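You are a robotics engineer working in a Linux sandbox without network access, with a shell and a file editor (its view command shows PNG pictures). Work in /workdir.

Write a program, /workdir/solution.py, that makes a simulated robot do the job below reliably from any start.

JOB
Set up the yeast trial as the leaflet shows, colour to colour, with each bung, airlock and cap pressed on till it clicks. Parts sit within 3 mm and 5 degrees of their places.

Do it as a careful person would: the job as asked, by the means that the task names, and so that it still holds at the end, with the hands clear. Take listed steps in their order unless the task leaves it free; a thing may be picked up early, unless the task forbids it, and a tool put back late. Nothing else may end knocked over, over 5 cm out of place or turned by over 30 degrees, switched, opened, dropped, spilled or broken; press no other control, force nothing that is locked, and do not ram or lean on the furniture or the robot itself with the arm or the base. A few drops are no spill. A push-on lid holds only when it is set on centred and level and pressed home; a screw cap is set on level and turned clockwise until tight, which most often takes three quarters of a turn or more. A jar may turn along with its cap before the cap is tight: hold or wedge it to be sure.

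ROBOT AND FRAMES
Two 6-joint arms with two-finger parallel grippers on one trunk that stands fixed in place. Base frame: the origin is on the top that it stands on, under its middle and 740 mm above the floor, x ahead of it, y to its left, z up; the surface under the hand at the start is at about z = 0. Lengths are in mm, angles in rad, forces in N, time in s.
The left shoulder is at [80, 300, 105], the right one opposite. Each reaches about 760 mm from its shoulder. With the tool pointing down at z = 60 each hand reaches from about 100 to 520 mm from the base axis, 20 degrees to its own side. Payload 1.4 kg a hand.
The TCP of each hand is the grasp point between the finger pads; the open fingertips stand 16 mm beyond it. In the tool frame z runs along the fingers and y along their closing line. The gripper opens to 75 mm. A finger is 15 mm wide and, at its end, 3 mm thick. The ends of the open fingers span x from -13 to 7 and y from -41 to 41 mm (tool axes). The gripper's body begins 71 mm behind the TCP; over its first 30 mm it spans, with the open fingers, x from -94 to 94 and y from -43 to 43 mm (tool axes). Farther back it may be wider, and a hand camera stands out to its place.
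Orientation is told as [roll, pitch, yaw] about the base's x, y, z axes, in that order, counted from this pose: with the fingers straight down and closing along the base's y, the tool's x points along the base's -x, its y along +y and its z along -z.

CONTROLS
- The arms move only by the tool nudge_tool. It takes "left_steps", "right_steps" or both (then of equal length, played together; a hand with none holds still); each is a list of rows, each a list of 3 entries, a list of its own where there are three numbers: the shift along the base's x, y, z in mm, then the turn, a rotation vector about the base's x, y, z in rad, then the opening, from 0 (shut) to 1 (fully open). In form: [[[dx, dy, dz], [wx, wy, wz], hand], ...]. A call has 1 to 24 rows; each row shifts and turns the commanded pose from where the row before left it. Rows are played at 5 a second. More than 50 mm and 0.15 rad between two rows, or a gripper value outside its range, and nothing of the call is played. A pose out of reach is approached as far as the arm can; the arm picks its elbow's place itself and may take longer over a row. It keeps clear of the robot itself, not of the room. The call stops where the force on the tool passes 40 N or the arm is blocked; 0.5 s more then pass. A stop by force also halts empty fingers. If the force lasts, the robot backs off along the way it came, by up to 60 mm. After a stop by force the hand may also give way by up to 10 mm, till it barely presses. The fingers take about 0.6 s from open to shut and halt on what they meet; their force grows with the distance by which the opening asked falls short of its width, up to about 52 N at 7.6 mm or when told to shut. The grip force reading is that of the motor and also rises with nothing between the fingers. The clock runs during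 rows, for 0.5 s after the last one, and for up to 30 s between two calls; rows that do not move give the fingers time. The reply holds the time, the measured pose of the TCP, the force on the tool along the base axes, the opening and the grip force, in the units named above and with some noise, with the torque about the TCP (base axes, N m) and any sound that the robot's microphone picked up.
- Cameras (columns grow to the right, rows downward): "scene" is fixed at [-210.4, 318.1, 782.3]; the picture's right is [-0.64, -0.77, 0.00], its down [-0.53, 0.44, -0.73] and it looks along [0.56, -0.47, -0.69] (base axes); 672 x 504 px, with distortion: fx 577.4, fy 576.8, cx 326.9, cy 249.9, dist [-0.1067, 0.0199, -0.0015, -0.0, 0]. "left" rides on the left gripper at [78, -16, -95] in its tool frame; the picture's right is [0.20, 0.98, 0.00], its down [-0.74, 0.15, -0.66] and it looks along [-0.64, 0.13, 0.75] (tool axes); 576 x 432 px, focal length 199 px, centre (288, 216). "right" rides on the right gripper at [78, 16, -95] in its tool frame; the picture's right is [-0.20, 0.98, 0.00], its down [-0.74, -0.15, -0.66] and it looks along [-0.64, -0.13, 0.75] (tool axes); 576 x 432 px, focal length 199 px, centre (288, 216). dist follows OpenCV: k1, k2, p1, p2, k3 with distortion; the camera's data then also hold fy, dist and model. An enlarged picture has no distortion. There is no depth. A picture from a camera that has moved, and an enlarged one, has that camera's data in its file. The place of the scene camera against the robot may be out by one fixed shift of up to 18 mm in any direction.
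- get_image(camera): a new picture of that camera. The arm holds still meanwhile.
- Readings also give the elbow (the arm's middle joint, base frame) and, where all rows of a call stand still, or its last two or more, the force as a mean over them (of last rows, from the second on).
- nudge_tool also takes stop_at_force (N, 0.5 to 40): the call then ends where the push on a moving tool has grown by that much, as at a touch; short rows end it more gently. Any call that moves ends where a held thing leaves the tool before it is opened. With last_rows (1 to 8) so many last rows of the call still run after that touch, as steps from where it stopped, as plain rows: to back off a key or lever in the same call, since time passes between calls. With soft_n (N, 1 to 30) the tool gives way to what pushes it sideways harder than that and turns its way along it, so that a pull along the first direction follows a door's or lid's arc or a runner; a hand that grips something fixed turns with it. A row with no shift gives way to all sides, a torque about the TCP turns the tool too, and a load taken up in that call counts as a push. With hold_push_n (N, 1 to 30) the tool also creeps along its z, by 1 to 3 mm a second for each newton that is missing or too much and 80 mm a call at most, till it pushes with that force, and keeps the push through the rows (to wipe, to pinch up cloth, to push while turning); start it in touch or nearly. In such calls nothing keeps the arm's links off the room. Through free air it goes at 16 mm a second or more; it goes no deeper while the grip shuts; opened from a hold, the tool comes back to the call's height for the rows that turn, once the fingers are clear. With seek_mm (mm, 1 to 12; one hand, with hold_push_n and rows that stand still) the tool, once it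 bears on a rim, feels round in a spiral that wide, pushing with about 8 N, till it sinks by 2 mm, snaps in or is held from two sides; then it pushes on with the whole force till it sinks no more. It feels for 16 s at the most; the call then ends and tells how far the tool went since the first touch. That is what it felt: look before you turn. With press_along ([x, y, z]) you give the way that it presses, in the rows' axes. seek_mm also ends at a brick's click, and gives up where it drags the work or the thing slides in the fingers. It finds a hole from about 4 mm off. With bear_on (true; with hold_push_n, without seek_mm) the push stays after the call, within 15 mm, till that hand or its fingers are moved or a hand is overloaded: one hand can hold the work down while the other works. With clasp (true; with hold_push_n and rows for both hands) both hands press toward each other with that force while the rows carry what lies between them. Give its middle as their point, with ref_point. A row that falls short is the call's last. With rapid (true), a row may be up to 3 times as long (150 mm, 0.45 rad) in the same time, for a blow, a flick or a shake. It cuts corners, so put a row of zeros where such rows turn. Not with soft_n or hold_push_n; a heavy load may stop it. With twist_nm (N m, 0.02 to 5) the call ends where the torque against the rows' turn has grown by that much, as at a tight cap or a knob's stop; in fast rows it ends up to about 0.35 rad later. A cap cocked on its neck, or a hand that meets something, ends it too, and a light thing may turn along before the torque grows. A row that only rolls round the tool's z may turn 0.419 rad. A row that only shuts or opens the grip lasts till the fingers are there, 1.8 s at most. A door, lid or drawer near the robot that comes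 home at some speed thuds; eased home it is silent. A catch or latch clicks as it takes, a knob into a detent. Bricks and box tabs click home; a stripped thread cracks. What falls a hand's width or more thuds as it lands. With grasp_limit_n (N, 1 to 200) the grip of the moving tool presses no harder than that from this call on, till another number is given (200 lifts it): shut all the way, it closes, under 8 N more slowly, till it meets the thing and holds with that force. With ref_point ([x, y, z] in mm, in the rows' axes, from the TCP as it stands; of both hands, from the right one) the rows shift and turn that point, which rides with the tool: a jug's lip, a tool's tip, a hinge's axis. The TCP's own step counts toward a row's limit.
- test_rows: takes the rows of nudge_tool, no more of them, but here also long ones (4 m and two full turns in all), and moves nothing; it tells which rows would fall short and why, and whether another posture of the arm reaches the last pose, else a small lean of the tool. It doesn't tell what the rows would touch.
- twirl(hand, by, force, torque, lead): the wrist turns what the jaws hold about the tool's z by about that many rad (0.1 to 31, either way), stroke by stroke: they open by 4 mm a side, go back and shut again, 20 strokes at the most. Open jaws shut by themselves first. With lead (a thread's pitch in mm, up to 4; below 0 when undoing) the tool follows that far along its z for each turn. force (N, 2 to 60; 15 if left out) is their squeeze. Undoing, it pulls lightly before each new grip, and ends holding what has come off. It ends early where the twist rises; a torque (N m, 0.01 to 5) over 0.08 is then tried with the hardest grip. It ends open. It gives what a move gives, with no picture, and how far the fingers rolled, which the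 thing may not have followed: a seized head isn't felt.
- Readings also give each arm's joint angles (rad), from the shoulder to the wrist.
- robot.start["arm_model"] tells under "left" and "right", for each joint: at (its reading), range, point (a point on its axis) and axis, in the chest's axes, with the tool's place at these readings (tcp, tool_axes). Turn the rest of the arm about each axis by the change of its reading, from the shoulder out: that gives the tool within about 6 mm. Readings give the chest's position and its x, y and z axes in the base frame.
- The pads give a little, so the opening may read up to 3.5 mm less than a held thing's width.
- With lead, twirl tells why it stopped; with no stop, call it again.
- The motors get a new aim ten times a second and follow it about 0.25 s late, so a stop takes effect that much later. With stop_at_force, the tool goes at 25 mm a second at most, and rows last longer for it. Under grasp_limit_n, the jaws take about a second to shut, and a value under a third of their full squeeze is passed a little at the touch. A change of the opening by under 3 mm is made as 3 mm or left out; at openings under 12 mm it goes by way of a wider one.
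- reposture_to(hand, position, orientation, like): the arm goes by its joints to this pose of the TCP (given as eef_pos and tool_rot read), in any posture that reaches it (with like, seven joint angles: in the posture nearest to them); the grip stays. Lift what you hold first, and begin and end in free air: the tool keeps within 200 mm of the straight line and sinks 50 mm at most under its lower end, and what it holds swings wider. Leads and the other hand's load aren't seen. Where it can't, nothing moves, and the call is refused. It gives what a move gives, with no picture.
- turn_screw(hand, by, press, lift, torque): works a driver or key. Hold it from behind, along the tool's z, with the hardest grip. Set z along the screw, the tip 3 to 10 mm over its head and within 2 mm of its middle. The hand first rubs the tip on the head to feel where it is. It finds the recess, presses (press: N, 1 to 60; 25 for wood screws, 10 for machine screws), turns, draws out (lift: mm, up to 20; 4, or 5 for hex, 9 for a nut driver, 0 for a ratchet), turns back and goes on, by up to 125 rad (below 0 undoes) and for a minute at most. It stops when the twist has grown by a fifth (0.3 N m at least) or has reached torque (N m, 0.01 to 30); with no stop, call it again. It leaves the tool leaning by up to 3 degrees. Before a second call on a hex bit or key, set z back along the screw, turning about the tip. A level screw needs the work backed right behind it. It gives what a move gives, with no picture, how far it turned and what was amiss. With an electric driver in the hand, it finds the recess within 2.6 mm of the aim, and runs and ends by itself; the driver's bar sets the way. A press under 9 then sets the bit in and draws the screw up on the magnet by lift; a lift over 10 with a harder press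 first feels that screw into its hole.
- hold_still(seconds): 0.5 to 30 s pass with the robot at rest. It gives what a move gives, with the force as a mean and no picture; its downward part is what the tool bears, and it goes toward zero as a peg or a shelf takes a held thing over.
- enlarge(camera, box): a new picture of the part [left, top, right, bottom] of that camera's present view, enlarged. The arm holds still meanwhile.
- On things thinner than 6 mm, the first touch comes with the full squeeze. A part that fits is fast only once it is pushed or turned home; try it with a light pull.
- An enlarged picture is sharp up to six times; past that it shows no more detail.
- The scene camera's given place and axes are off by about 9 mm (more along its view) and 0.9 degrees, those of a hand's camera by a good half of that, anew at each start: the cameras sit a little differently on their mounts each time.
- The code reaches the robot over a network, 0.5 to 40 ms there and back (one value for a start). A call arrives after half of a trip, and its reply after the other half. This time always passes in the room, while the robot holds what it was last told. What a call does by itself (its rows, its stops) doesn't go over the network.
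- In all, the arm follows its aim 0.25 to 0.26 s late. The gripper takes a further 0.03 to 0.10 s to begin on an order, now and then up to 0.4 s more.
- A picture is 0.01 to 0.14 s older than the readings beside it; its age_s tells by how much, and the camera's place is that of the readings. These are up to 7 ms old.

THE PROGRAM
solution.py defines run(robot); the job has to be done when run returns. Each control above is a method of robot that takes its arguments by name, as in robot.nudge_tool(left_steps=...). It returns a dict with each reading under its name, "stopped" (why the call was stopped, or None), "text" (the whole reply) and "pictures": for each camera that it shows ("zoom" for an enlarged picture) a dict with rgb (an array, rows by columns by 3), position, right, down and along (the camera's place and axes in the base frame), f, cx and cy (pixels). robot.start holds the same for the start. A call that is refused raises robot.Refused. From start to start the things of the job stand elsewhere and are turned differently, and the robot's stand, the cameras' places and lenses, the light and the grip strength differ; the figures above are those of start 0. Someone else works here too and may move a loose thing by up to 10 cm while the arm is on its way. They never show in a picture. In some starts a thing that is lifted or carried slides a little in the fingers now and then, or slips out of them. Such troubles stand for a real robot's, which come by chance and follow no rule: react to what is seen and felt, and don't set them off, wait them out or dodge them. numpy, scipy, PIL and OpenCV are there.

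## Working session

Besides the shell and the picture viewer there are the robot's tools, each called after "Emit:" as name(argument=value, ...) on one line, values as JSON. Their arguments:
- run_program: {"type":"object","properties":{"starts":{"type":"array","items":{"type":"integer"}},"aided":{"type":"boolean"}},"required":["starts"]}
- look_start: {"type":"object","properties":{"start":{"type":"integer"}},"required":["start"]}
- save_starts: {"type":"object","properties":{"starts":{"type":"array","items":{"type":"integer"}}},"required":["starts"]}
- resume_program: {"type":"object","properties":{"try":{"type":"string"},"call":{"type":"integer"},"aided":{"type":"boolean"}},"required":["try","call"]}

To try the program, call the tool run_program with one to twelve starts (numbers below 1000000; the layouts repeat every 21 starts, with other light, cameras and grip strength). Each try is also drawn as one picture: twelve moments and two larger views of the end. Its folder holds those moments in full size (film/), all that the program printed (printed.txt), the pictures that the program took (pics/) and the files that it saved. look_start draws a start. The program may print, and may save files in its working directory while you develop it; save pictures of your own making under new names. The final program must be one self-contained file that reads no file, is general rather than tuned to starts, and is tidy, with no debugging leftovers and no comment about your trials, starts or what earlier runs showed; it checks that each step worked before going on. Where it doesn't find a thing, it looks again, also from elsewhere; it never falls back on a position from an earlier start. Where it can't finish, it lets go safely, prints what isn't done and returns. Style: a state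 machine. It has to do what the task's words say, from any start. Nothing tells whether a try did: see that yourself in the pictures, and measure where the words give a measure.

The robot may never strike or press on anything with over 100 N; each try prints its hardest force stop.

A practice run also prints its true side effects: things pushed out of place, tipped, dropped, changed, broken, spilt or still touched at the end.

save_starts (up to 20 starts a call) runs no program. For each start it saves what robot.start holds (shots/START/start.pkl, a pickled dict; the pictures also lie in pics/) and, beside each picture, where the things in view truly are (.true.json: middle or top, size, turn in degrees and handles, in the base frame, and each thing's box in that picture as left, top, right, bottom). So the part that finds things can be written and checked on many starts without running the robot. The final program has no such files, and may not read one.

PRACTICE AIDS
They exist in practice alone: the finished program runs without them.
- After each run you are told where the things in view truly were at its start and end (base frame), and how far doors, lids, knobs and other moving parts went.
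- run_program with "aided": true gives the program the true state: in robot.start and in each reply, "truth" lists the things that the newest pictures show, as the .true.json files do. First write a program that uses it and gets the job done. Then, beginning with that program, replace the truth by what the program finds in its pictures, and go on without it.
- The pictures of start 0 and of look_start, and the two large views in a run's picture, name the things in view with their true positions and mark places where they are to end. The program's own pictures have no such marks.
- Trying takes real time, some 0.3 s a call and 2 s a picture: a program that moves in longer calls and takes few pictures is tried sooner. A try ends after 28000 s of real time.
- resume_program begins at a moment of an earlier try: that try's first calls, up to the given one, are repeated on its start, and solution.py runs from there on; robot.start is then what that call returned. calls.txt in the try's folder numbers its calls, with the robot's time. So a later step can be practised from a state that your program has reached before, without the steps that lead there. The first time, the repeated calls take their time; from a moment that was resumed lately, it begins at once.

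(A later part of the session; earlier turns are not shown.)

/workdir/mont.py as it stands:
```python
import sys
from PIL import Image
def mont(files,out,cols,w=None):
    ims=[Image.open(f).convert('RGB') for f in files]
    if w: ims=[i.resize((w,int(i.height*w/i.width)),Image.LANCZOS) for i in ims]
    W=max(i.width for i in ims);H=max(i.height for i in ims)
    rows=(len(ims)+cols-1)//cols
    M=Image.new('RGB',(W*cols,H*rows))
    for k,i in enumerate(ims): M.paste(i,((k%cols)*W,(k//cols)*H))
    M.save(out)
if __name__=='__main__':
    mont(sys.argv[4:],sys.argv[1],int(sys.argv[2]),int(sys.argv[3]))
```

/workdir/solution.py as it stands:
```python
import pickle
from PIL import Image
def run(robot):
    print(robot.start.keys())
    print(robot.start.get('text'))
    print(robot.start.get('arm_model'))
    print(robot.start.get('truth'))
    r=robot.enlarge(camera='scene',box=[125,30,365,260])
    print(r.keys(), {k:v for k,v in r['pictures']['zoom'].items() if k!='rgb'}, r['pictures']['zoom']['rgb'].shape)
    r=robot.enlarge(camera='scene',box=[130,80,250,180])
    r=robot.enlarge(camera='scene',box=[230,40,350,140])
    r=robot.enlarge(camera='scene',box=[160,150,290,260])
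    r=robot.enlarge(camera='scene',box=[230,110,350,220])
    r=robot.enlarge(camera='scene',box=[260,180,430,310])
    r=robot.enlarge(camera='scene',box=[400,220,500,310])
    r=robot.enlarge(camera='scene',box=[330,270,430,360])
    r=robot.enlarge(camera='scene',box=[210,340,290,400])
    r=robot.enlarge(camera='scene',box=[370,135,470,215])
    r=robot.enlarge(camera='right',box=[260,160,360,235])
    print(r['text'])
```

```bash
cd /workdir; cat > kin0.py <<'E'
import numpy as np, pickle
from scipy.spatial.transform import Rotation as Rot
np.set_printoptions(precision=4,suppress=True,linewidth=200)
def rv(v): return Rot.from_rotvec(v).as_matrix()
st=pickle.load(open('shots/0/start.pkl','rb'))
for h in ['left','right']:
    m=st['arm_model'][h]
    at=np.array(m['at']);P=np.array(m['point']);A=np.array(m['axis']);tcp=np.array(m['tcp']);R=np.array(m['tool_axes']).T
    q0=np.array([0,0,0,np.pi/2,0,np.pi/2,0])
    P=P.copy();A=A.copy()
    for i in range(7):
        if i==2: continue
        a=A[i]/np.linalg.norm(A[i]);Q=rv(a*(q0[i]-at[i]))
        for j in range(i+1,7):
            P[j]=P[i]+Q@(P[j]-P[i]);A[j]=Q@A[j]
        tcp=P[i]+Q@(tcp-P[i]);R=Q@R
    print(h);print(P);print(A);print(tcp);print(R)
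E
python3 kin0.py
```

```text
left
[[ 60.     300.     -40.9   ]
 [ 80.0002 300.0048   0.    ]
 [ 80.0002 300.0048   0.    ]
 [ 79.9953 299.9804 264.0283]
 [325.0069 299.9949 324.0103]
 [399.0266 300.0064 363.5175]
 [434.3104 300.0437 323.9333]]
[[ 0.      0.     -1.    ]
 [-0.      1.      0.    ]
 [ 0.      0.      0.    ]
 [-0.      1.      0.    ]
 [-0.      1.      0.    ]
 [ 0.0001  0.      1.    ]
 [-1.     -0.0001  0.0002]]
[565.2682 300.0232 279.9836]
[[-0.0002 -0.0001  1.    ]
 [-0.0001  1.      0.0001]
 [-1.0001 -0.0001 -0.0002]]
right
[[  60.     -300.      -40.9   ]
 [  80.0002 -299.9838    0.    ]
 [  80.0002 -299.9838    0.    ]
 [  79.9421 -299.9611  264.0633]
 [ 324.9337 -300.0126  324.0549]
 [ 398.9396 -299.9769  363.588 ]
 [ 434.2384 -299.9754  324.1165]]
[[ 0.      0.      1.    ]
 [-0.0001  1.      0.    ]
 [ 0.      0.      0.    ]
 [-0.0001  1.     -0.    ]
 [-0.0001  1.     -0.    ]
 [ 0.0001  0.     -1.    ]
 [ 1.      0.0001  0.0002]]
[ 565.2118 -300.004   280.1124]
[[ 0.0001 -0.0001  1.    ]
 [ 0.      1.      0.0001]
 [-1.      0.0001  0.0002]]
```

```bash
cd /workdir; mkdir -p src; cat > src/kin.py <<'E'
import numpy as np
from scipy.spatial.transform import Rotation as Rot
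def rv(v): return Rot.from_rotvec(np.asarray(v,float)).as_matrix()
def logr(R): return Rot.from_matrix(R).as_rotvec()
def rx(a): c,s=np.cos(a),np.sin(a); return np.array([[1,0,0],[0,c,-s],[0,s,c]])
def ry(a): c,s=np.cos(a),np.sin(a); return np.array([[c,0,s],[0,1,0],[-s,0,c]])
def rz(a): c,s=np.cos(a),np.sin(a); return np.array([[c,-s,0],[s,c,0],[0,0,1]])
DOWN=np.diag([-1.,1,-1])
SIDE={'left':1,'right':-1}
def read_rot(r): return rz(r[2])@ry(r[1])@rx(r[0])@DOWN
def joints(hand,q):
    s=SIDE[hand]
    return np.array([-s*q[0],q[1],q[3]-np.pi/2,q[4],s*(q[5]-np.pi/2),-s*q[6]])
T0=np.array([[0,0,1.],[0,1,0],[-1,0,0]])
def fk(hand,a,full=False):
    p=np.array([60.,300*SIDE[hand],105.]);R=rz(a[0]);P=[p];A=[R[:,2]]
    p=p+R@[20,0,0];R=R@ry(a[1]);P.append(p);A.append(R[:,1])
    p=p+R@[0,0,264];R=R@ry(a[2]);P.append(p);A.append(R[:,1])
    p=p+R@[245,0,60];R=R@ry(a[3]);P.append(p);A.append(R[:,1])
    p=p+R@[74,0,0];R=R@rz(a[4]);P.append(p);A.append(R[:,2])
    R=R@rx(a[5]);P.append(p);A.append(R[:,0])
    p=p+R@[166.25,0,-44];R=R@T0
    return (p,R,np.array(P),np.array(A)) if full else (p,R)
LO=np.array([-2.58,-1.536,-1.536,-1.536,-1.536,-2.059]);HI=np.array([2.58,2.059,1.4835,1.536,1.536,2.059])
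def ik(hand,p,R):
    w=p-166.25*R[:,2]-44*R[:,0]-[60.,300*SIDE[hand],105.]
    a0=np.arctan2(w[1],w[0]);M=rz(-a0)@R@T0.T
    a4=np.arcsin(np.clip(M[1,0],-1,1));ph=np.arctan2(-M[2,0],M[0,0]);a5=np.arctan2(-M[1,2],M[1,1])
    r=np.hypot(w[0],w[1])-20-74*np.cos(ph);z=w[2]+74*np.sin(ph)
    L1,L2=264.,np.hypot(245,60);d=np.hypot(r,z)
    if d>L1+L2 or d<20: return None
    e1=np.arctan2(z,r)+np.arccos((L1*L1+d*d-L2*L2)/(2*L1*d))
    e2=np.arctan2(z-L1*np.sin(e1),r-L1*np.cos(e1))
    a1=np.pi/2-e1;a2=np.arctan2(60,245)-e2-a1
    return np.array([a0,a1,a2,ph-a1-a2,a4,a5])
def margin(a): return -1 if a is None else min((a-LO).min(),(HI-a).min())
def aim(yaw,tilt,side=0): return rz(yaw)@ry(-tilt)@rx(side)@DOWN
E
python3 - <<'E'
import sys;sys.path.insert(0,'/workdir/src')
from kin import *
import pickle
np.set_printoptions(precision=3,suppress=True,linewidth=200)
for s in [0,5,8,19]:
    st=pickle.load(open(f'/workdir/shots/{s}/start.pkl','rb'))
    for h in SIDE:
        a=joints(h,st[h+'_joint angles']);p,R=fk(h,a)
        pc=st['pictures'][h];Rr=read_rot(st[h+'_tool_rot'])
        print(h,p-st[h+'_eef_pos'],logr(R@Rr.T),ik(h,p,R)-a, Rr.T@(pc['position']-st[h+'_eef_pos']),Rr.T@pc['right'],Rr.T@pc['along'])
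for z in [10,120,150,175,215,240]:
  for t in [0,10,15,20,25,30,35,40,45,60,75,90]:
    ok=[r for r in range(60,900,5) if margin(ik('right',np.array([60.+r,-300,z]),aim(0,np.radians(t))))>0.05 and ik('right',np.array([60.+r,-300,z]),aim(0,np.radians(t)))[2]>-1.1]
    print(f'z{z} t{t}:',(ok[0],ok[-1]) if ok else None,end='  ')
  print()
E
```

```text
left [-0.221  0.346 -0.316] [0. 0. 0.] [ 0. -0.  0. -0. -0.  0.] [ 77.444 -15.618 -94.837] [0.202 0.979 0.001] [-0.644  0.132  0.753]
right [-0.315 -0.623 -0.485] [-0.     0.    -0.002] [-0.  0.  0. -0.  0. -0.] [ 77.738  16.024 -96.037] [-0.205  0.979  0.   ] [-0.644 -0.135  0.753]
left [-0.281  0.204  0.178] [0.    0.001 0.002] [-0. -0.  0. -0.  0. -0.] [ 77.481 -16.654 -95.099] [0.205 0.979 0.   ] [-0.645  0.135  0.752]
right [-0.228 -0.093 -0.163] [-0.001  0.001 -0.002] [ 0. -0. -0.  0.  0.  0.] [ 77.485  15.39  -96.177] [-0.203  0.979  0.   ] [-0.644 -0.134  0.753]
left [-0.075 -0.191  0.339] [ 0.001  0.    -0.001] [-0.  0. -0.  0.  0. -0.] [ 77.903 -16.674 -95.013] [ 0.203  0.979 -0.001] [-0.642  0.134  0.754]
right [ 0.171 -0.024 -0.394] [-0.    -0.001 -0.002] [ 0. -0.  0.  0. -0.  0.] [ 78.128  15.621 -95.785] [-0.203  0.979 -0.   ] [-0.644 -0.133  0.754]
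left [-0.216  0.163 -0.184] [ 0.    -0.     0.002] [ 0. -0.  0.  0. -0.  0.] [ 77.484 -15.953 -95.161] [ 0.204  0.979 -0.001] [-0.643  0.134  0.754]
right [ 0.061 -0.423  0.203] [-0.    -0.002 -0.   ] [ 0.  0. -0.  0. -0.  0.] [ 77.169  16.175 -96.432] [-0.202  0.979  0.   ] [-0.644 -0.133  0.754]
z10 t0: (60, 465)  z10 t10: (60, 505)  z10 t15: (60, 530)  z10 t20: (60, 550)  z10 t25: (60, 570)  z10 t30: (65, 595)  z10 t35: (90, 615)  z10 t40: (115, 635)  z10 t45: (135, 660)  z10 t60: (285, 710)  z10 t75: (340, 750)  z10 t90: (530, 770)  
z120 t0: (75, 375)  z120 t10: (65, 450)  z120 t15: (60, 480)  z120 t20: (60, 505)  z120 t25: (60, 525)  z120 t30: (60, 550)  z120 t35: (60, 575)  z120 t40: (75, 600)  z120 t45: (90, 620)  z120 t60: (150, 685)  z120 t75: (215, 735)  z120 t90: (340, 765)  
z150 t0: (130, 320)  z150 t10: (95, 420)  z150 t15: (85, 455)  z150 t20: (75, 485)  z150 t25: (70, 510)  z150 t30: (65, 530)  z150 t35: (60, 555)  z150 t40: (75, 580)  z150 t45: (90, 605)  z150 t60: (125, 675)  z150 t75: (200, 730)  z150 t90: (305, 765)  
z175 t0: None  z175 t10: (135, 380)  z175 t15: (115, 425)  z175 t20: (100, 465)  z175 t25: (90, 490)  z175 t30: (80, 515)  z175 t35: (70, 540)  z175 t40: (75, 565)  z175 t45: (90, 590)  z175 t60: (125, 665)  z175 t75: (180, 720)  z175 t90: (235, 760)  
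z215 t0: None  z215 t10: None  z215 t15: (190, 350)  z215 t20: (155, 410)  z215 t25: (130, 455)  z215 t30: (110, 485)  z215 t35: (95, 510)  z215 t40: (80, 535)  z215 t45: (90, 565)  z215 t60: (125, 640)  z215 t75: (150, 705)  z215 t90: (215, 745)  
z240 t0: None  z240 t10: None  z240 t15: None  z240 t20: (210, 350)  z240 t25: (165, 415)  z240 t30: (135, 460)  z240 t35: (115, 485)  z240 t40: (95, 515)  z240 t45: (90, 545)  z240 t60: (125, 625)  z240 t75: (150, 690)  z240 t90: (195, 740)  
```

```bash
cd /workdir; cat > src/exp_base.py <<'E'
import pickle,time
np.set_printoptions(precision=2,suppress=True,linewidth=200)
class Rig:
    def __init__(s,robot):
        s.r=robot;s.last=dict(robot.start);s.log=[]
        s.cmd={h:(np.array(s.last[h+'_eef_pos'],float),read_rot(s.last[h+'_tool_rot'])) for h in SIDE}
        s.grip={h:1.0 for h in SIDE}
    def take(s,r,tag=None):
        s.last.update({k:v for k,v in r.items() if k!='pictures'})
        s.log.append(dict(tag=tag,cmd=dict(s.cmd),r={k:v for k,v in r.items() if k!='pictures'},state={k:v for k,v in s.last.items() if k!='pictures'},cams={k:{a:b for a,b in v.items() if a!='rgb'} for k,v in r.get('pictures',{}).items()}))
        return r
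    def pose(s,h): return np.array(s.last[h+'_eef_pos'],float),read_rot(s.last[h+'_tool_rot'])
    def go(s,h,p,R=None,grip=None,step=40,turn=0.14,rest=0,tag=None,**kw):
        p0,R0=s.cmd[h];p=np.array(p,float);R=R0 if R is None else R
        if grip is not None: s.grip[h]=grip
        d=p-p0;w=logr(R@R0.T);n=int(max(1,np.ceil(np.linalg.norm(d)/step),np.ceil(np.linalg.norm(w)/turn)))
        rows=[[(d/n).tolist(),(w/n).tolist(),s.grip[h]]]*n+[[[0,0,0],[0,0,0],s.grip[h]]]*rest
        s.cmd[h]=(p,R)
        for i in range(0,len(rows),24):
            r=s.take(s.r.nudge_tool(**{h+'_steps':rows[i:i+24]},**kw),tag)
        return r
    def show(s,h,tag=''):
        p,R=s.pose(h);c,C=s.cmd[h]
        print(tag,'t',s.last['time_s'],'p',p,'err',p-c,np.degrees(logr(R@C.T)),'F',s.last[h+'_ft_force'],'g',s.last[h+'_grip_width'],s.last.get('stopped'))
    def pic(s,cam,tag=None): return s.take(s.r.get_image(camera=cam),tag)
    def zoom(s,cam,box,tag=None): return s.take(s.r.enlarge(camera=cam,box=[int(b) for b in box]),tag)
    def save(s): pickle.dump(s.log,open('log.pkl','wb'))
E
cat > src/e1.py <<'E'
def run(robot):
    import os;print(os.getcwd())
    g=Rig(robot);h='right';t0=time.time()
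    r=g.go(h,[380,-300,200],aim(0,np.radians(25)));print(r['text']);print(r.keys(),r['pictures'].keys());g.show(h,'first')
    print('real',time.time()-t0)
    for i in range(3):
        g.go(h,g.cmd[h][0]);g.show(h,'zero')
    for ax in range(3):
        for sg in (1,-1):
            for i in range(6):
                d=np.zeros(3);d[ax]=sg*1.5
                g.go(h,g.cmd[h][0]+d);g.show(h,f'ax{ax} {sg}')
    print('real',time.time()-t0)
    r=g.pic('right');print(r['text'],r.keys());print('real',time.time()-t0)
    r=g.zoom('right',[0,0,288,216]);print(r['text'],r['pictures']['zoom']['rgb'].shape);print('real',time.time()-t0)
    r=g.zoom('right',[0,0,576,432]);print(r['text'],r['pictures']['zoom']['rgb'].shape);print('real',time.time()-t0)
    r=g.zoom('right',[200,100,300,300]);print(r['text'],r['pictures']['zoom']['rgb'].shape);print('real',time.time()-t0)
    r=g.zoom('right',[200,100,400,150]);print(r['text'],r['pictures']['zoom']['rgb'].shape);print('real',time.time()-t0)
    r=robot.test_rows(right_steps=[[[400,0,0],[0,0,0],1]]);print(r)
    r=robot.hold_still(seconds=1);print(r['text'])
    g.save()
E
cat src/kin.py src/exp_base.py src/e1.py > solution.py
```

```text
(no output)
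```

Emit:
run_program(starts=[0])

```text
start 0: the program ran to its end; ended at 30 s after 47 calls; force stops 0; side effects: none; picture: runs/003_start0/film.png
truly, at the start (base frame, mm): red trial bottle middle [459.0, -103.0, 64.0], turned -155.0 degrees; yellow trial bottle middle [185.0, -106.0, 64.0], turned 137.0 degrees; blue trial bottle middle [488.0, 103.0, 64.0], turned 128.0 degrees; red bung middle [247.0, 100.0, 14.0], turned 168.0 degrees; red airlock middle [212.0, -272.0, 17.0], turned -2.0 degrees; red dust cap middle [480.0, -287.0, 8.0], turned -167.0 degrees; yellow bung middle [656.0, 113.0, 14.0], turned -74.0 degrees; yellow airlock middle [251.0, -398.0, 17.0], turned -98.0 degrees; yellow dust cap middle [516.0, -564.0, 8.0], turned 90.0 degrees; blue bung middle [485.0, 15.0, 14.0], turned -36.0 degrees; blue airlock middle [125.0, -527.0, 17.0], turned -154.0 degrees; airlock stand middle [450.0, -490.0, 14.0], turned -90.0 degrees; leaflet middle [657.0, -184.0, 133.0], turned -84.0 degrees
truly, at the end (base frame, mm): red trial bottle middle [459.0, -103.0, 64.0], turned -155.0 degrees; yellow trial bottle middle [185.0, -106.0, 64.0], turned 137.0 degrees; blue trial bottle middle [488.0, 103.0, 64.0], turned 128.0 degrees; red bung middle [247.0, 100.0, 14.0], turned 168.0 degrees; red airlock middle [212.0, -272.0, 17.0], turned -2.0 degrees; red dust cap middle [480.0, -287.0, 8.0], turned -167.0 degrees; yellow bung middle [656.0, 113.0, 14.0], turned -74.0 degrees; yellow airlock middle [251.0, -398.0, 17.0], turned -98.0 degrees; yellow dust cap middle [516.0, -564.0, 8.0], turned 90.0 degrees; blue bung middle [485.0, 15.0, 14.0], turned -36.0 degrees; blue airlock middle [125.0, -527.0, 17.0], turned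 -154.0 degrees; airlock stand middle [450.0, -490.0, 14.0], turned -90.0 degrees; leaflet middle [657.0, -184.0, 133.0], turned -84.0 degrees
, 0.5, -2.3] g 75.0 None
ax2 1 t 23.8 p [ 381.2 -299.7  207.3] err [ 1.2  0.3 -0.2] [ 0.1  -0.61 -0.58] F [-1.7, 0.5, -2.1] g 75.0 None
ax2 1 t 24.5 p [ 381.4 -299.8  208.8] err [ 1.4  0.2 -0.2] [ 0.1  -0.61 -0.58] F [-1.4, 0.1, -2.3] g 75.0 None
ax2 -1 t 25.2 p [ 381.3 -299.9  208.8] err [1.3 0.1 1.3] [ 0.1  -0.61 -0.58] F [-0.3, 0.7, -0.7] g 75.0 None
ax2 -1 t 25.9 p [ 380.1 -300.3  206.6] err [ 0.1 -0.3  0.6] [ 0.1  -0.21 -0.52] F [0.9, -0.3, 1.2] g 75.0 None
ax2 -1 t 26.6 p [ 378.8 -300.3  204.7] err [-1.2 -0.3  0.2] [ 0.1   0.13 -0.58] F [0.4, -0.3, 1.5] g 75.0 None
ax2 -1 t 27.3 p [ 377.9 -299.9  202.8] err [-2.1  0.1 -0.2] [ 0.05  0.48 -0.61] F [1.9, 0.2, 0.9] g 75.0 None
ax2 -1 t 28.0 p [ 377.2 -300.1  201. ] err [-2.8 -0.1 -0.5] [ 0.11  0.59 -0.53] F [1.2, 0.3, 2.2] g 75.0 None
ax2 -1 t 28.7 p [ 376.8 -300.1  199. ] err [-3.2 -0.1 -1. ] [ 0.11  0.59 -0.53] F [1.6, -1.1, 0.3] g 75.0 None
real 22.531917572021484
taken dict_keys(['stopped', 'text', 'taken', 'pictures'])
real 23.019407033920288
2.00 times; it has an f, cx and cy of its own (432, 576, 3)
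real 23.398029088974
1.00 times; it has an f, cx and cy of its own (432, 576, 3)
real 23.767253398895264
2.16 times; it has an f, cx and cy of its own (432, 576, 3)
real 24.12994623184204
2.88 times; it has an f, cx and cy of its own (432, 576, 3)
real 24.556389093399048
{'stopped': None, 'text': 'right hand would fall short: row 1 (row 1: joint 4 at its end (1 is at the shoulder); short by 241.0 mm and 0.0 rad; no clear posture reaches the last pose from here)', 'right hand would fall short': 'row 1 (row 1: joint 4 at its end (1 is at the shoulder); short by 241.0 mm and 0.0 rad; no clear posture reaches the last pose from here)', 'pictures': {}}
time_s: 30.2
left_eef_pos: [399.6, 296.1, 130.1]
left_tool_rot: [-0.007, -0.009, 0.005]
left_ft_force: [-0.2, 0.4, 0.1]
left_mean force: [-0.36, -0.06, 0.17]
left_moment: [0.01, -0.01, 0.01]
left_grip_width: 75.0
left_gripper_force: 0.1
left_joint angles: [0.005, 0.433, 0.0, 1.274, 1.426, 1.564, 0.012]
left_elbow: [191.1, 299.1, 344.9]
right_eef_pos: [377.2, -300.0, 199.1]
right_tool_rot: [0.002, -0.428, -0.009]
right_ft_force: [1.2, -0.5, 1.8]
right_mean force: [1.55, 0.43, 1.01]
right_moment: [0.01, 0.06, -0.04]
right_grip_width: 75.0
right_gripper_force: 0.2
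right_joint angles: [0.0, -0.019, 0.0, 1.562, 1.173, 1.573, 0.009]
right_elbow: [75.0, -300.1, 369.0]
chest position: [-0.0, 0.1, 105.2]
chest axes: [[1.0, 0.0, 0.0], [0.0, 1.0, 0.0], [0.0, 0.0, 1.0]]
```

```bash
cd /workdir; d=$(ls -d runs/* | tail -1); ls $d $d/pics; cat $d/printed.txt | cut -c1-400
```

```text
runs/003_start0:
calls.txt
film
film.png
log.pkl
pics
printed.txt
solution.py

runs/003_start0/pics:
000_left.json
000_left.png
000_right.json
000_right.png
000_scene.json
000_scene.png
046_right.json
046_right.png
047_zoom.json
047_zoom.png
048_zoom.json
048_zoom.png
049_zoom.json
049_zoom.png
050_zoom.json
050_zoom.png
/workdir/runs/003_start0
time_s: 1.3
left_eef_pos: [399.5, 296.1, 130.1]
left_tool_rot: [-0.007, -0.009, 0.005]
left_ft_force: [-0.5, -0.2, -0.2]
left_moment: [-0.03, 0.02, -0.02]
left_grip_width: 75.0
left_gripper_force: 0.1
left_joint angles: [0.005, 0.433, 0.0, 1.276, 1.426, 1.564, 0.012]
left_elbow: [191.1, 299.1, 344.9]
right_eef_pos: [375.2, -299.4, 199.4]
right_tool_rot: [0.009, -0.41, -0.007]
right_ft_force: [0.9, 0.4, 2.4]
right_moment: [-0.01, 0.03, -0.02]
right_grip_width: 75.0
right_gripper_force: 0.0
right_joint angles: [-0.002, -0.01, 0.0, 1.548, 1.196, 1.566, 0.005]
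right_elbow: [77.2, -300.0, 368.9]
right joints allow a turn about the tool's z of: [2.094, -2.094]
chest position: [-0.0, 0.1, 105.2]
chest axes: [[1.0, 0.0, 0.0], [0.0, 1.0, 0.0], [0.0, 0.0, 1.0]]
dict_keys(['stopped', 'text', 'time_s', 'left_eef_pos', 'left_tool_rot', 'left_ft_force', 'left_moment', 'left_grip_width', 'left_gripper_force', 'left_joint angles', 'left_elbow', 'right_eef_pos', 'right_tool_rot', 'right_ft_force', 'right_moment', 'right_grip_width', 'right_gripper_force', 'right_joint angles', 'right_elbow', "right joints allow a turn about the tool's z of", 'chest position', '
first t 1.3 p [ 375.2 -299.4  199.4] err [-4.8  0.6 -0.6] [ 0.48  1.51 -0.19] F [0.9, 0.4, 2.4] g 75.0 None
real 0.8093993663787842
zero t 2.0 p [ 377.6 -299.3  199.5] err [-2.4  0.7 -0.5] [ 0.37  0.59 -0.12] F [2.6, -0.1, 2.0] g 75.0 None
zero t 2.7 p [ 377.7 -299.6  199.5] err [-2.3  0.4 -0.5] [ 0.37  0.48 -0.12] F [2.5, 0.3, 1.6] g 75.0 None
zero t 3.4 p [ 377.7 -299.7  199.5] err [-2.3  0.3 -0.5] [ 0.37  0.48 -0.12] F [1.8, -0.6, 1.9] g 75.0 None
ax0 1 t 4.1 p [ 377.9 -300.3  199.8] err [-3.6 -0.3 -0.2] [ 0.37  0.48 -0.23] F [-2.3, 0.0, -1.0] g 75.0 None
ax0 1 t 4.8 p [ 379.6 -300.   200.1] err [-3.4  0.   0.1] [ 0.37  0.36 -0.23] F [-2.7, -0.7, -1.3] g 75.0 None
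ax0 1 t 5.5 p [ 381.7 -299.6  200.3] err [-2.8  0.4  0.3] [ 0.37  0.42 -0.12] F [-2.9, 0.4, -1.7] g 75.0 None
ax0 1 t 6.2 p [ 382.6 -299.6  199.6] err [-3.4  0.4 -0.4] [ 0.37  0.42 -0.12] F [-1.9, -0.4, -1.2] g 75.0 None
ax0 1 t 6.9 p [ 384.3 -299.1  200.3] err [-3.2  0.9  0.3] [ 0.36  0.3  -0.12] F [-1.0, -0.4, -0.1] g 75.0 None
ax0 1 t 7.7 p [ 385.8 -299.6  199.5] err [-3.2  0.4 -0.5] [ 0.37  0.53 -0.12] F [-1.3, 1.1, -2.2] g 75.0 None
ax0 -1 t 8.3 p [ 385.7 -299.4  199.7] err [-1.8  0.6 -0.3] [ 0.37  0.42 -0.12] F [0.0, -0.6, -1.3] g 75.0 None
ax0 -1 t 9.1 p [ 385.3 -299.3  199.7] err [-0.7  0.7 -0.3] [ 0.37  0.42 -0.12] F [2.4, -0.3, 1.5] g 75.0 None
ax0 -1 t 9.8 p [ 382.8 -299.3  199.8] err [-1.7  0.7 -0.2] [ 0.37  0.42 -0.12] F [2.5, -0.7, 2.1] g 75.0 None
ax0 -1 t 10.4 p [ 381.5 -298.6  199.7] err [-1.5  1.4 -0.3] [ 0.36  0.42 -0.  ] F [2.1, 0.1, 2.0] g 75.0 None
ax0 -1 t 11.2 p [ 380.  -299.3  199.8] err [-1.5  0.7 -0.2] [ 0.37  0.42 -0.12] F [2.6, -0.3, 1.6] g 75.0 None
ax0 -1 t 11.8 p [ 378.5 -299.   199.1] err [-1.5  1.  -0.9] [ 0.36  0.48 -0.  ] F [1.8, -1.0, 1.2] g 75.0 None
ax1 1 t 12.6 p [ 378.4 -298.2  198.9] err [-1.6  0.3 -1.1] [0.36 0.48 0.05] F [2.6, -0.9, 2.0] g 75.0 None
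ax1 1 t 13.2 p [ 378.2 -296.1  199. ] err [-1.8  0.9 -1. ] [0.36 0.54 0.34] F [0.2, -0.2, 0.7] g 75.0 None
ax1 1 t 14.0 p [ 378.  -295.4  199. ] err [-2.   0.1 -1. ] [0.26 0.48 0.41] F [2.0, -0.2, 1.3] g 75.0 None
ax1 1 t 14.7 p [ 378.1 -293.4  199.2] err [-1.9  0.6 -0.8] [0.26 0.48 0.41] F [2.0, 0.1, 1.6] g 75.0 None
ax1 1 t 15.4 p [ 377.9 -292.2  199.1] err [-2.1  0.3 -0.9] [0.26 0.48 0.41] F [0.9, -0.1, 0.2] g 75.0 None
ax1 1 t 16.1 p [ 378.  -290.7  198.3] err [-2.   0.3 -1.7] [0.26 0.48 0.41] F [2.1, -0.3, 1.1] g 75.0 None
ax1 -1 t 16.8 p [ 378.3 -291.6  198.2] err [-1.7  0.9 -1.8] [0.26 0.42 0.23] F [1.5, 0.6, 0.6] g 75.0 None
ax1 -1 t 17.5 p [ 378.5 -292.4  198.3] err [-1.5  1.6 -1.7] [0.26 0.36 0.01] F [1.6, 0.4, 1.5] g 75.0 None
ax1 -1 t 18.2 p [ 378.4 -294.6  198.5] err [-1.6  0.9 -1.5] [ 0.26  0.36 -0.22] F [0.3, 0.5, -1.3] g 75.0 None
ax1 -1 t 18.9 p [ 378.7 -296.8  198.9] err [-1.3  0.2 -1.1] [ 0.26  0.3  -0.57] F [-0.6, -0.3, -1.3] g 75.0 None
ax1 -1 t 19.6 p [ 379.2 -297.6  199.7] err [-0.8  0.9 -0.3] [ 0.26  0.19 -0.57] F [-1.5, 0.7, -1.6] g 75.0 None
ax1 -1 t 20.3 p [ 379.1 -299.1  199.8] err [-0.9  0.9 -0.2] [ 0.16  0.19 -0.62] F [1.4, 0.6, 0.7] g 75.0 None
ax2 1 t 21.0 p [ 380.  -299.6  200.8] err [ 0.   0.4 -0.7] [ 0.1   0.02 -0.58] F [-0.4, 0.5, -2.2] g 75.0 None
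ax2 1 t 21.7 p [ 380.6 -299.6  202.2] err [ 0.6  0.4 -0.8] [ 0.1  -0.33 -0.52] F [-2.1, 0.1, -1.4] g 75.0 None
ax2 1 t 22.4 p [ 381.2 -299.7  204.4] err [ 1.2  0.3 -0.1] [ 0.1  -0.5  -0.52] F [-1.1, 0.6, -1.0] g 75.0 None
ax2 1 t 23.1 p [ 381.7 -299.8  206.5] err [1.7 0.2 0.5] [ 0.1  -0.73 -0.58] F [-1.7, 0.5, -2.3] g 75.0 None
ax2 1 t 23.8 p [ 381.2 -299.7  207.3] err [ 1.2  0.3 -0.2] [ 0.1  -0.61 -0.58] F [-1.7, 0.5, -2.1] g 75.0 None
ax2 1 t 24.5 p [ 381.4 -299.8  208.8] err [ 1.4  0.2 -0.2] [ 0.1  -0.61 -0.58] F [-1.4, 0.1, -2.3] g 75.0 None
ax2 -1 t 25.2 p [ 381.3 -299.9  208.8] err [1.3 0.1 1.3] [ 0.1  -0.61 -0.58] F [-0.3, 0.7, -0.7] g 75.0 None
ax2 -1 t 25.9 p [ 380.1 -300.3  206.6] err [ 0.1 -0.3  0.6] [ 0.1  -0.21 -0.52] F [0.9, -0.3, 1.2] g 75.0 None
ax2 -1 t 26.6 p [ 378.8 -300.3  204.7] err [-1.2 -0.3  0.2] [ 0.1   0.13 -0.58] F [0.4, -0.3, 1.5] g 75.0 None
ax2 -1 t 27.3 p [ 377.9 -299.9  202.8] err [-2.1  0.1 -0.2] [ 0.05  0.48 -0.61] F [1.9, 0.2, 0.9] g 75.0 None
ax2 -1 t 28.0 p [ 377.2 -300.1  201. ] err [-2.8 -0.1 -0.5] [ 0.11  0.59 -0.53] F [1.2, 0.3, 2.2] g 75.0 None
ax2 -1 t 28.7 p [ 376.8 -300.1  199. ] err [-3.2 -0.1 -1. ] [ 0.11  0.59 -0.53] F [1.6, -1.1, 0.3] g 75.0 None
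real 22.531917572021484
taken dict_keys(['stopped', 'text', 'taken', 'pictures'])
real 23.019407033920288
2.00 times; it has an f, cx and cy of its own (432, 576, 3)
real 23.398029088974
1.00 times; it has an f, cx and cy of its own (432, 576, 3)
real 23.767253398895264
2.16 times; it has an f, cx and cy of its own (432, 576, 3)
real 24.12994623184204
2.88 times; it has an f, cx and cy of its own (432, 576, 3)
real 24.556389093399048
{'stopped': None, 'text': 'right hand would fall short: row 1 (row 1: joint 4 at its end (1 is at the shoulder); short by 241.0 mm and 0.0 rad; no clear posture reaches the last pose from here)', 'right hand would fall short': 'row 1 (row 1: joint 4 at its end (1 is at the shoulder); short by 241.0 mm and 0.0 rad; no clear posture reaches the last pose from here)', 'pictures': {}}
time_s: 30.2
left_eef_pos: [399.6, 296.1, 130.1]
left_tool_rot: [-0.007, -0.009, 0.005]
left_ft_force: [-0.2, 0.4, 0.1]
left_mean force: [-0.36, -0.06, 0.17]
left_moment: [0.01, -0.01, 0.01]
left_grip_width: 75.0
left_gripper_force: 0.1
left_joint angles: [0.005, 0.433, 0.0, 1.274, 1.426, 1.564, 0.012]
left_elbow: [191.1, 299.1, 344.9]
right_eef_pos: [377.2, -300.0, 199.1]
right_tool_rot: [0.002, -0.428, -0.009]
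right_ft_force: [1.2, -0.5, 1.8]
right_mean force: [1.55, 0.43, 1.01]
right_moment: [0.01, 0.06, -0.04]
right_grip_width: 75.0
right_gripper_force: 0.2
right_joint angles: [0.0, -0.019, 0.0, 1.562, 1.173, 1.573, 0.009]
right_elbow: [75.0, -300.1, 369.0]
chest position: [-0.0, 0.1, 105.2]
chest axes: [[1.0, 0.0, 0.0], [0.0, 1.0, 0.0], [0.0, 0.0, 1.0]]
```

```bash
cd /workdir; cat > src/e2.py <<'E'
def run(robot):
    g=Rig(robot);h='right';rng=np.random.default_rng(1)
    g.go(h,[380,-300,230],aim(0,np.radians(25)))
    n=0
    a0=ik(h,*g.cmd[h])
    while n<70:
        az=rng.uniform(-0.6,0.9);r=rng.uniform(180,420);z=rng.uniform(190,300)
        t=np.radians(rng.choice([rng.uniform(0,30),rng.uniform(10,65)]));yaw=az+rng.uniform(-1.3,1.3)*rng.choice([0.3,1]);side=rng.uniform(-.3,.3)
        p=np.array([60+r*np.cos(az),-300+r*np.sin(az),z]);R=aim(yaw,t,side)
        if p[0]>450: continue
        cam=p+R@[78,16,-95]
        if cam[2]<190: continue
        p0,R0=g.cmd[h];w=logr(R@R0.T)
        if min(margin(ik(h,p0+(p-p0)*u,rv(w*u)@R0)) for u in np.linspace(0.1,1,10))<0.03: continue
        g.go(h,p,R,rest=2);g.pic(h,'cal');n+=1
    g.save()
E
cat src/kin.py src/exp_base.py src/e2.py > solution.py
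```

```text
(no output)
```

Emit:
run_program(starts=[0,21,42], aided=true)

```text
start 0: the program ran to its end; ended at 157 s after 141 calls; force stops 0; side effects: none; picture: runs/004_start0/film.png
truly, at the start (base frame, mm): red trial bottle middle [459.0, -103.0, 64.0], turned -155.0 degrees; yellow trial bottle middle [185.0, -106.0, 64.0], turned 137.0 degrees; blue trial bottle middle [488.0, 103.0, 64.0], turned 128.0 degrees; red bung middle [247.0, 100.0, 14.0], turned 168.0 degrees; red airlock middle [212.0, -272.0, 17.0], turned -2.0 degrees; red dust cap middle [480.0, -287.0, 8.0], turned -167.0 degrees; yellow bung middle [656.0, 113.0, 14.0], turned -74.0 degrees; yellow airlock middle [251.0, -398.0, 17.0], turned -98.0 degrees; yellow dust cap middle [516.0, -564.0, 8.0], turned 90.0 degrees; blue bung middle [485.0, 15.0, 14.0], turned -36.0 degrees; blue airlock middle [125.0, -527.0, 17.0], turned -154.0 degrees; airlock stand middle [450.0, -490.0, 14.0], turned -90.0 degrees; leaflet middle [657.0, -184.0, 133.0], turned -84.0 degrees
truly, at the end (base frame, mm): red trial bottle middle [459.0, -103.0, 64.0], turned -155.0 degrees; yellow trial bottle middle [185.0, -106.0, 64.0], turned 137.0 degrees; blue trial bottle middle [488.0, 103.0, 64.0], turned 128.0 degrees; red bung middle [247.0, 100.0, 14.0], turned 168.0 degrees; red airlock middle [212.0, -272.0, 17.0], turned -2.0 degrees; red dust cap middle [480.0, -287.0, 8.0], turned -167.0 degrees; yellow bung middle [656.0, 113.0, 14.0], turned -74.0 degrees; yellow airlock middle [251.0, -398.0, 17.0], turned -98.0 degrees; yellow dust cap middle [516.0, -564.0, 8.0], turned 90.0 degrees; blue bung middle [485.0, 15.0, 14.0], turned -36.0 degrees;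 airlock stand middle [450.0, -490.0, 14.0], turned -90.0 degrees; leaflet middle [657.0, -184.0, 133.0], turned -84.0 degrees

start 21: the program ran to its end; ended at 158 s after 141 calls; force stops 0; side effects: none; picture: runs/004_start21/film.png
truly, at the start (base frame, mm): red trial bottle middle [459.0, -103.0, 64.0], turned -155.0 degrees; yellow trial bottle middle [185.0, -106.0, 64.0], turned 137.0 degrees; blue trial bottle middle [488.0, 103.0, 64.0], turned 128.0 degrees; red bung middle [247.0, 100.0, 14.0], turned 168.0 degrees; red airlock middle [212.0, -272.0, 17.0], turned -2.0 degrees; red dust cap middle [480.0, -287.0, 8.0], turned -167.0 degrees; yellow bung middle [656.0, 113.0, 14.0], turned -74.0 degrees; yellow airlock middle [251.0, -398.0, 17.0], turned -98.0 degrees; yellow dust cap middle [516.0, -564.0, 8.0], turned 90.0 degrees; blue bung middle [485.0, 15.0, 14.0], turned -36.0 degrees; blue airlock middle [125.0, -527.0, 17.0], turned -154.0 degrees; blue dust cap middle [141.0, -388.0, 8.0], turned 52.0 degrees; airlock stand middle [450.0, -490.0, 14.0], turned -90.0 degrees; leaflet middle [657.0, -184.0, 133.0], turned -84.0 degrees
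truly, at the end (base frame, mm): red trial bottle middle [459.0, -103.0, 64.0], turned -155.0 degrees; yellow trial bottle middle [185.0, -106.0, 64.0], turned 137.0 degrees; blue trial bottle middle [488.0, 103.0, 64.0], turned 128.0 degrees; red bung middle [247.0, 100.0, 14.0], turned 168.0 degrees; red airlock middle [212.0, -272.0, 17.0], turned -2.0 degrees; red dust cap middle [480.0, -287.0, 8.0], turned -167.0 degrees; yellow bung middle [656.0, 113.0, 14.0], turned -74.0 degrees; yellow airlock middle [251.0, -398.0, 17.0], turned -98.0 degrees; yellow dust cap middle [516.0, -564.0, 8.0], turned 90.0 degrees; blue bung middle [485.0, 15.0, 14.0], turned -36.0 degrees; blue airlock middle [125.0, -527.0, 17.0], turned -154.0 degrees; blue dust cap middle [141.0, -388.0, 8.0], turned 52.0 degrees; airlock stand middle [450.0, -490.0, 14.0], turned -90.0 degrees; leaflet middle [657.0, -184.0, 133.0], turned -84.0 degrees

start 42: the program ran to its end; ended at 160 s after 141 calls; force stops 0; side effects: none; picture: runs/004_start42/film.png
truly, at the start (base frame, mm): red trial bottle middle [459.0, -103.0, 64.0], turned -155.0 degrees; yellow trial bottle middle [185.0, -106.0, 64.0], turned 137.0 degrees; blue trial bottle middle [488.0, 103.0, 64.0], turned 128.0 degrees; red bung middle [247.0, 100.0, 14.0], turned 168.0 degrees; red airlock middle [212.0, -272.0, 17.0], turned -2.0 degrees; red dust cap middle [480.0, -287.0, 8.0], turned -167.0 degrees; yellow bung middle [656.0, 113.0, 14.0], turned -74.0 degrees; yellow airlock middle [251.0, -398.0, 17.0], turned -98.0 degrees; yellow dust cap middle [516.0, -564.0, 8.0], turned 90.0 degrees; blue bung middle [485.0, 15.0, 14.0], turned -36.0 degrees; blue airlock middle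 [125.0, -527.0, 17.0], turned -154.0 degrees; blue dust cap middle [141.0, -388.0, 8.0], turned 52.0 degrees; airlock stand middle [450.0, -490.0, 14.0], turned -90.0 degrees; leaflet middle [657.0, -184.0, 133.0], turned -84.0 degrees
truly, at the end (base frame, mm): red trial bottle middle [459.0, -103.0, 64.0], turned -155.0 degrees; yellow trial bottle middle [185.0, -106.0, 64.0], turned 137.0 degrees; blue trial bottle middle [488.0, 103.0, 64.0], turned 128.0 degrees; red bung middle [247.0, 100.0, 14.0], turned 168.0 degrees; red airlock middle [212.0, -272.0, 17.0], turned -2.0 degrees; red dust cap middle [480.0, -287.0, 8.0], turned -167.0 degrees; yellow bung middle [656.0, 113.0, 14.0], turned -74.0 degrees; yellow airlock middle [251.0, -398.0, 17.0], turned -98.0 degrees; yellow dust cap middle [516.0, -564.0, 8.0], turned 90.0 degrees; blue bung middle [485.0, 15.0, 14.0], turned -36.0 degrees; blue airlock middle [125.0, -527.0, 17.0], turned -154.0 degrees; blue dust cap middle [141.0, -388.0, 8.0], turned 52.0 degrees; airlock stand middle [450.0, -490.0, 14.0], turned -90.0 degrees; leaflet middle [657.0, -184.0, 133.0], turned -84.0 degrees
```

```bash
cd /workdir; ls runs; d=$(ls -d runs/* | tail -1); python3 mont.py tmp/a.png 4 480 $(ls $d/pics/*right.png | head -12)
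```

```text
002_start0
003_start0
004_start0
004_start21
004_start42
```

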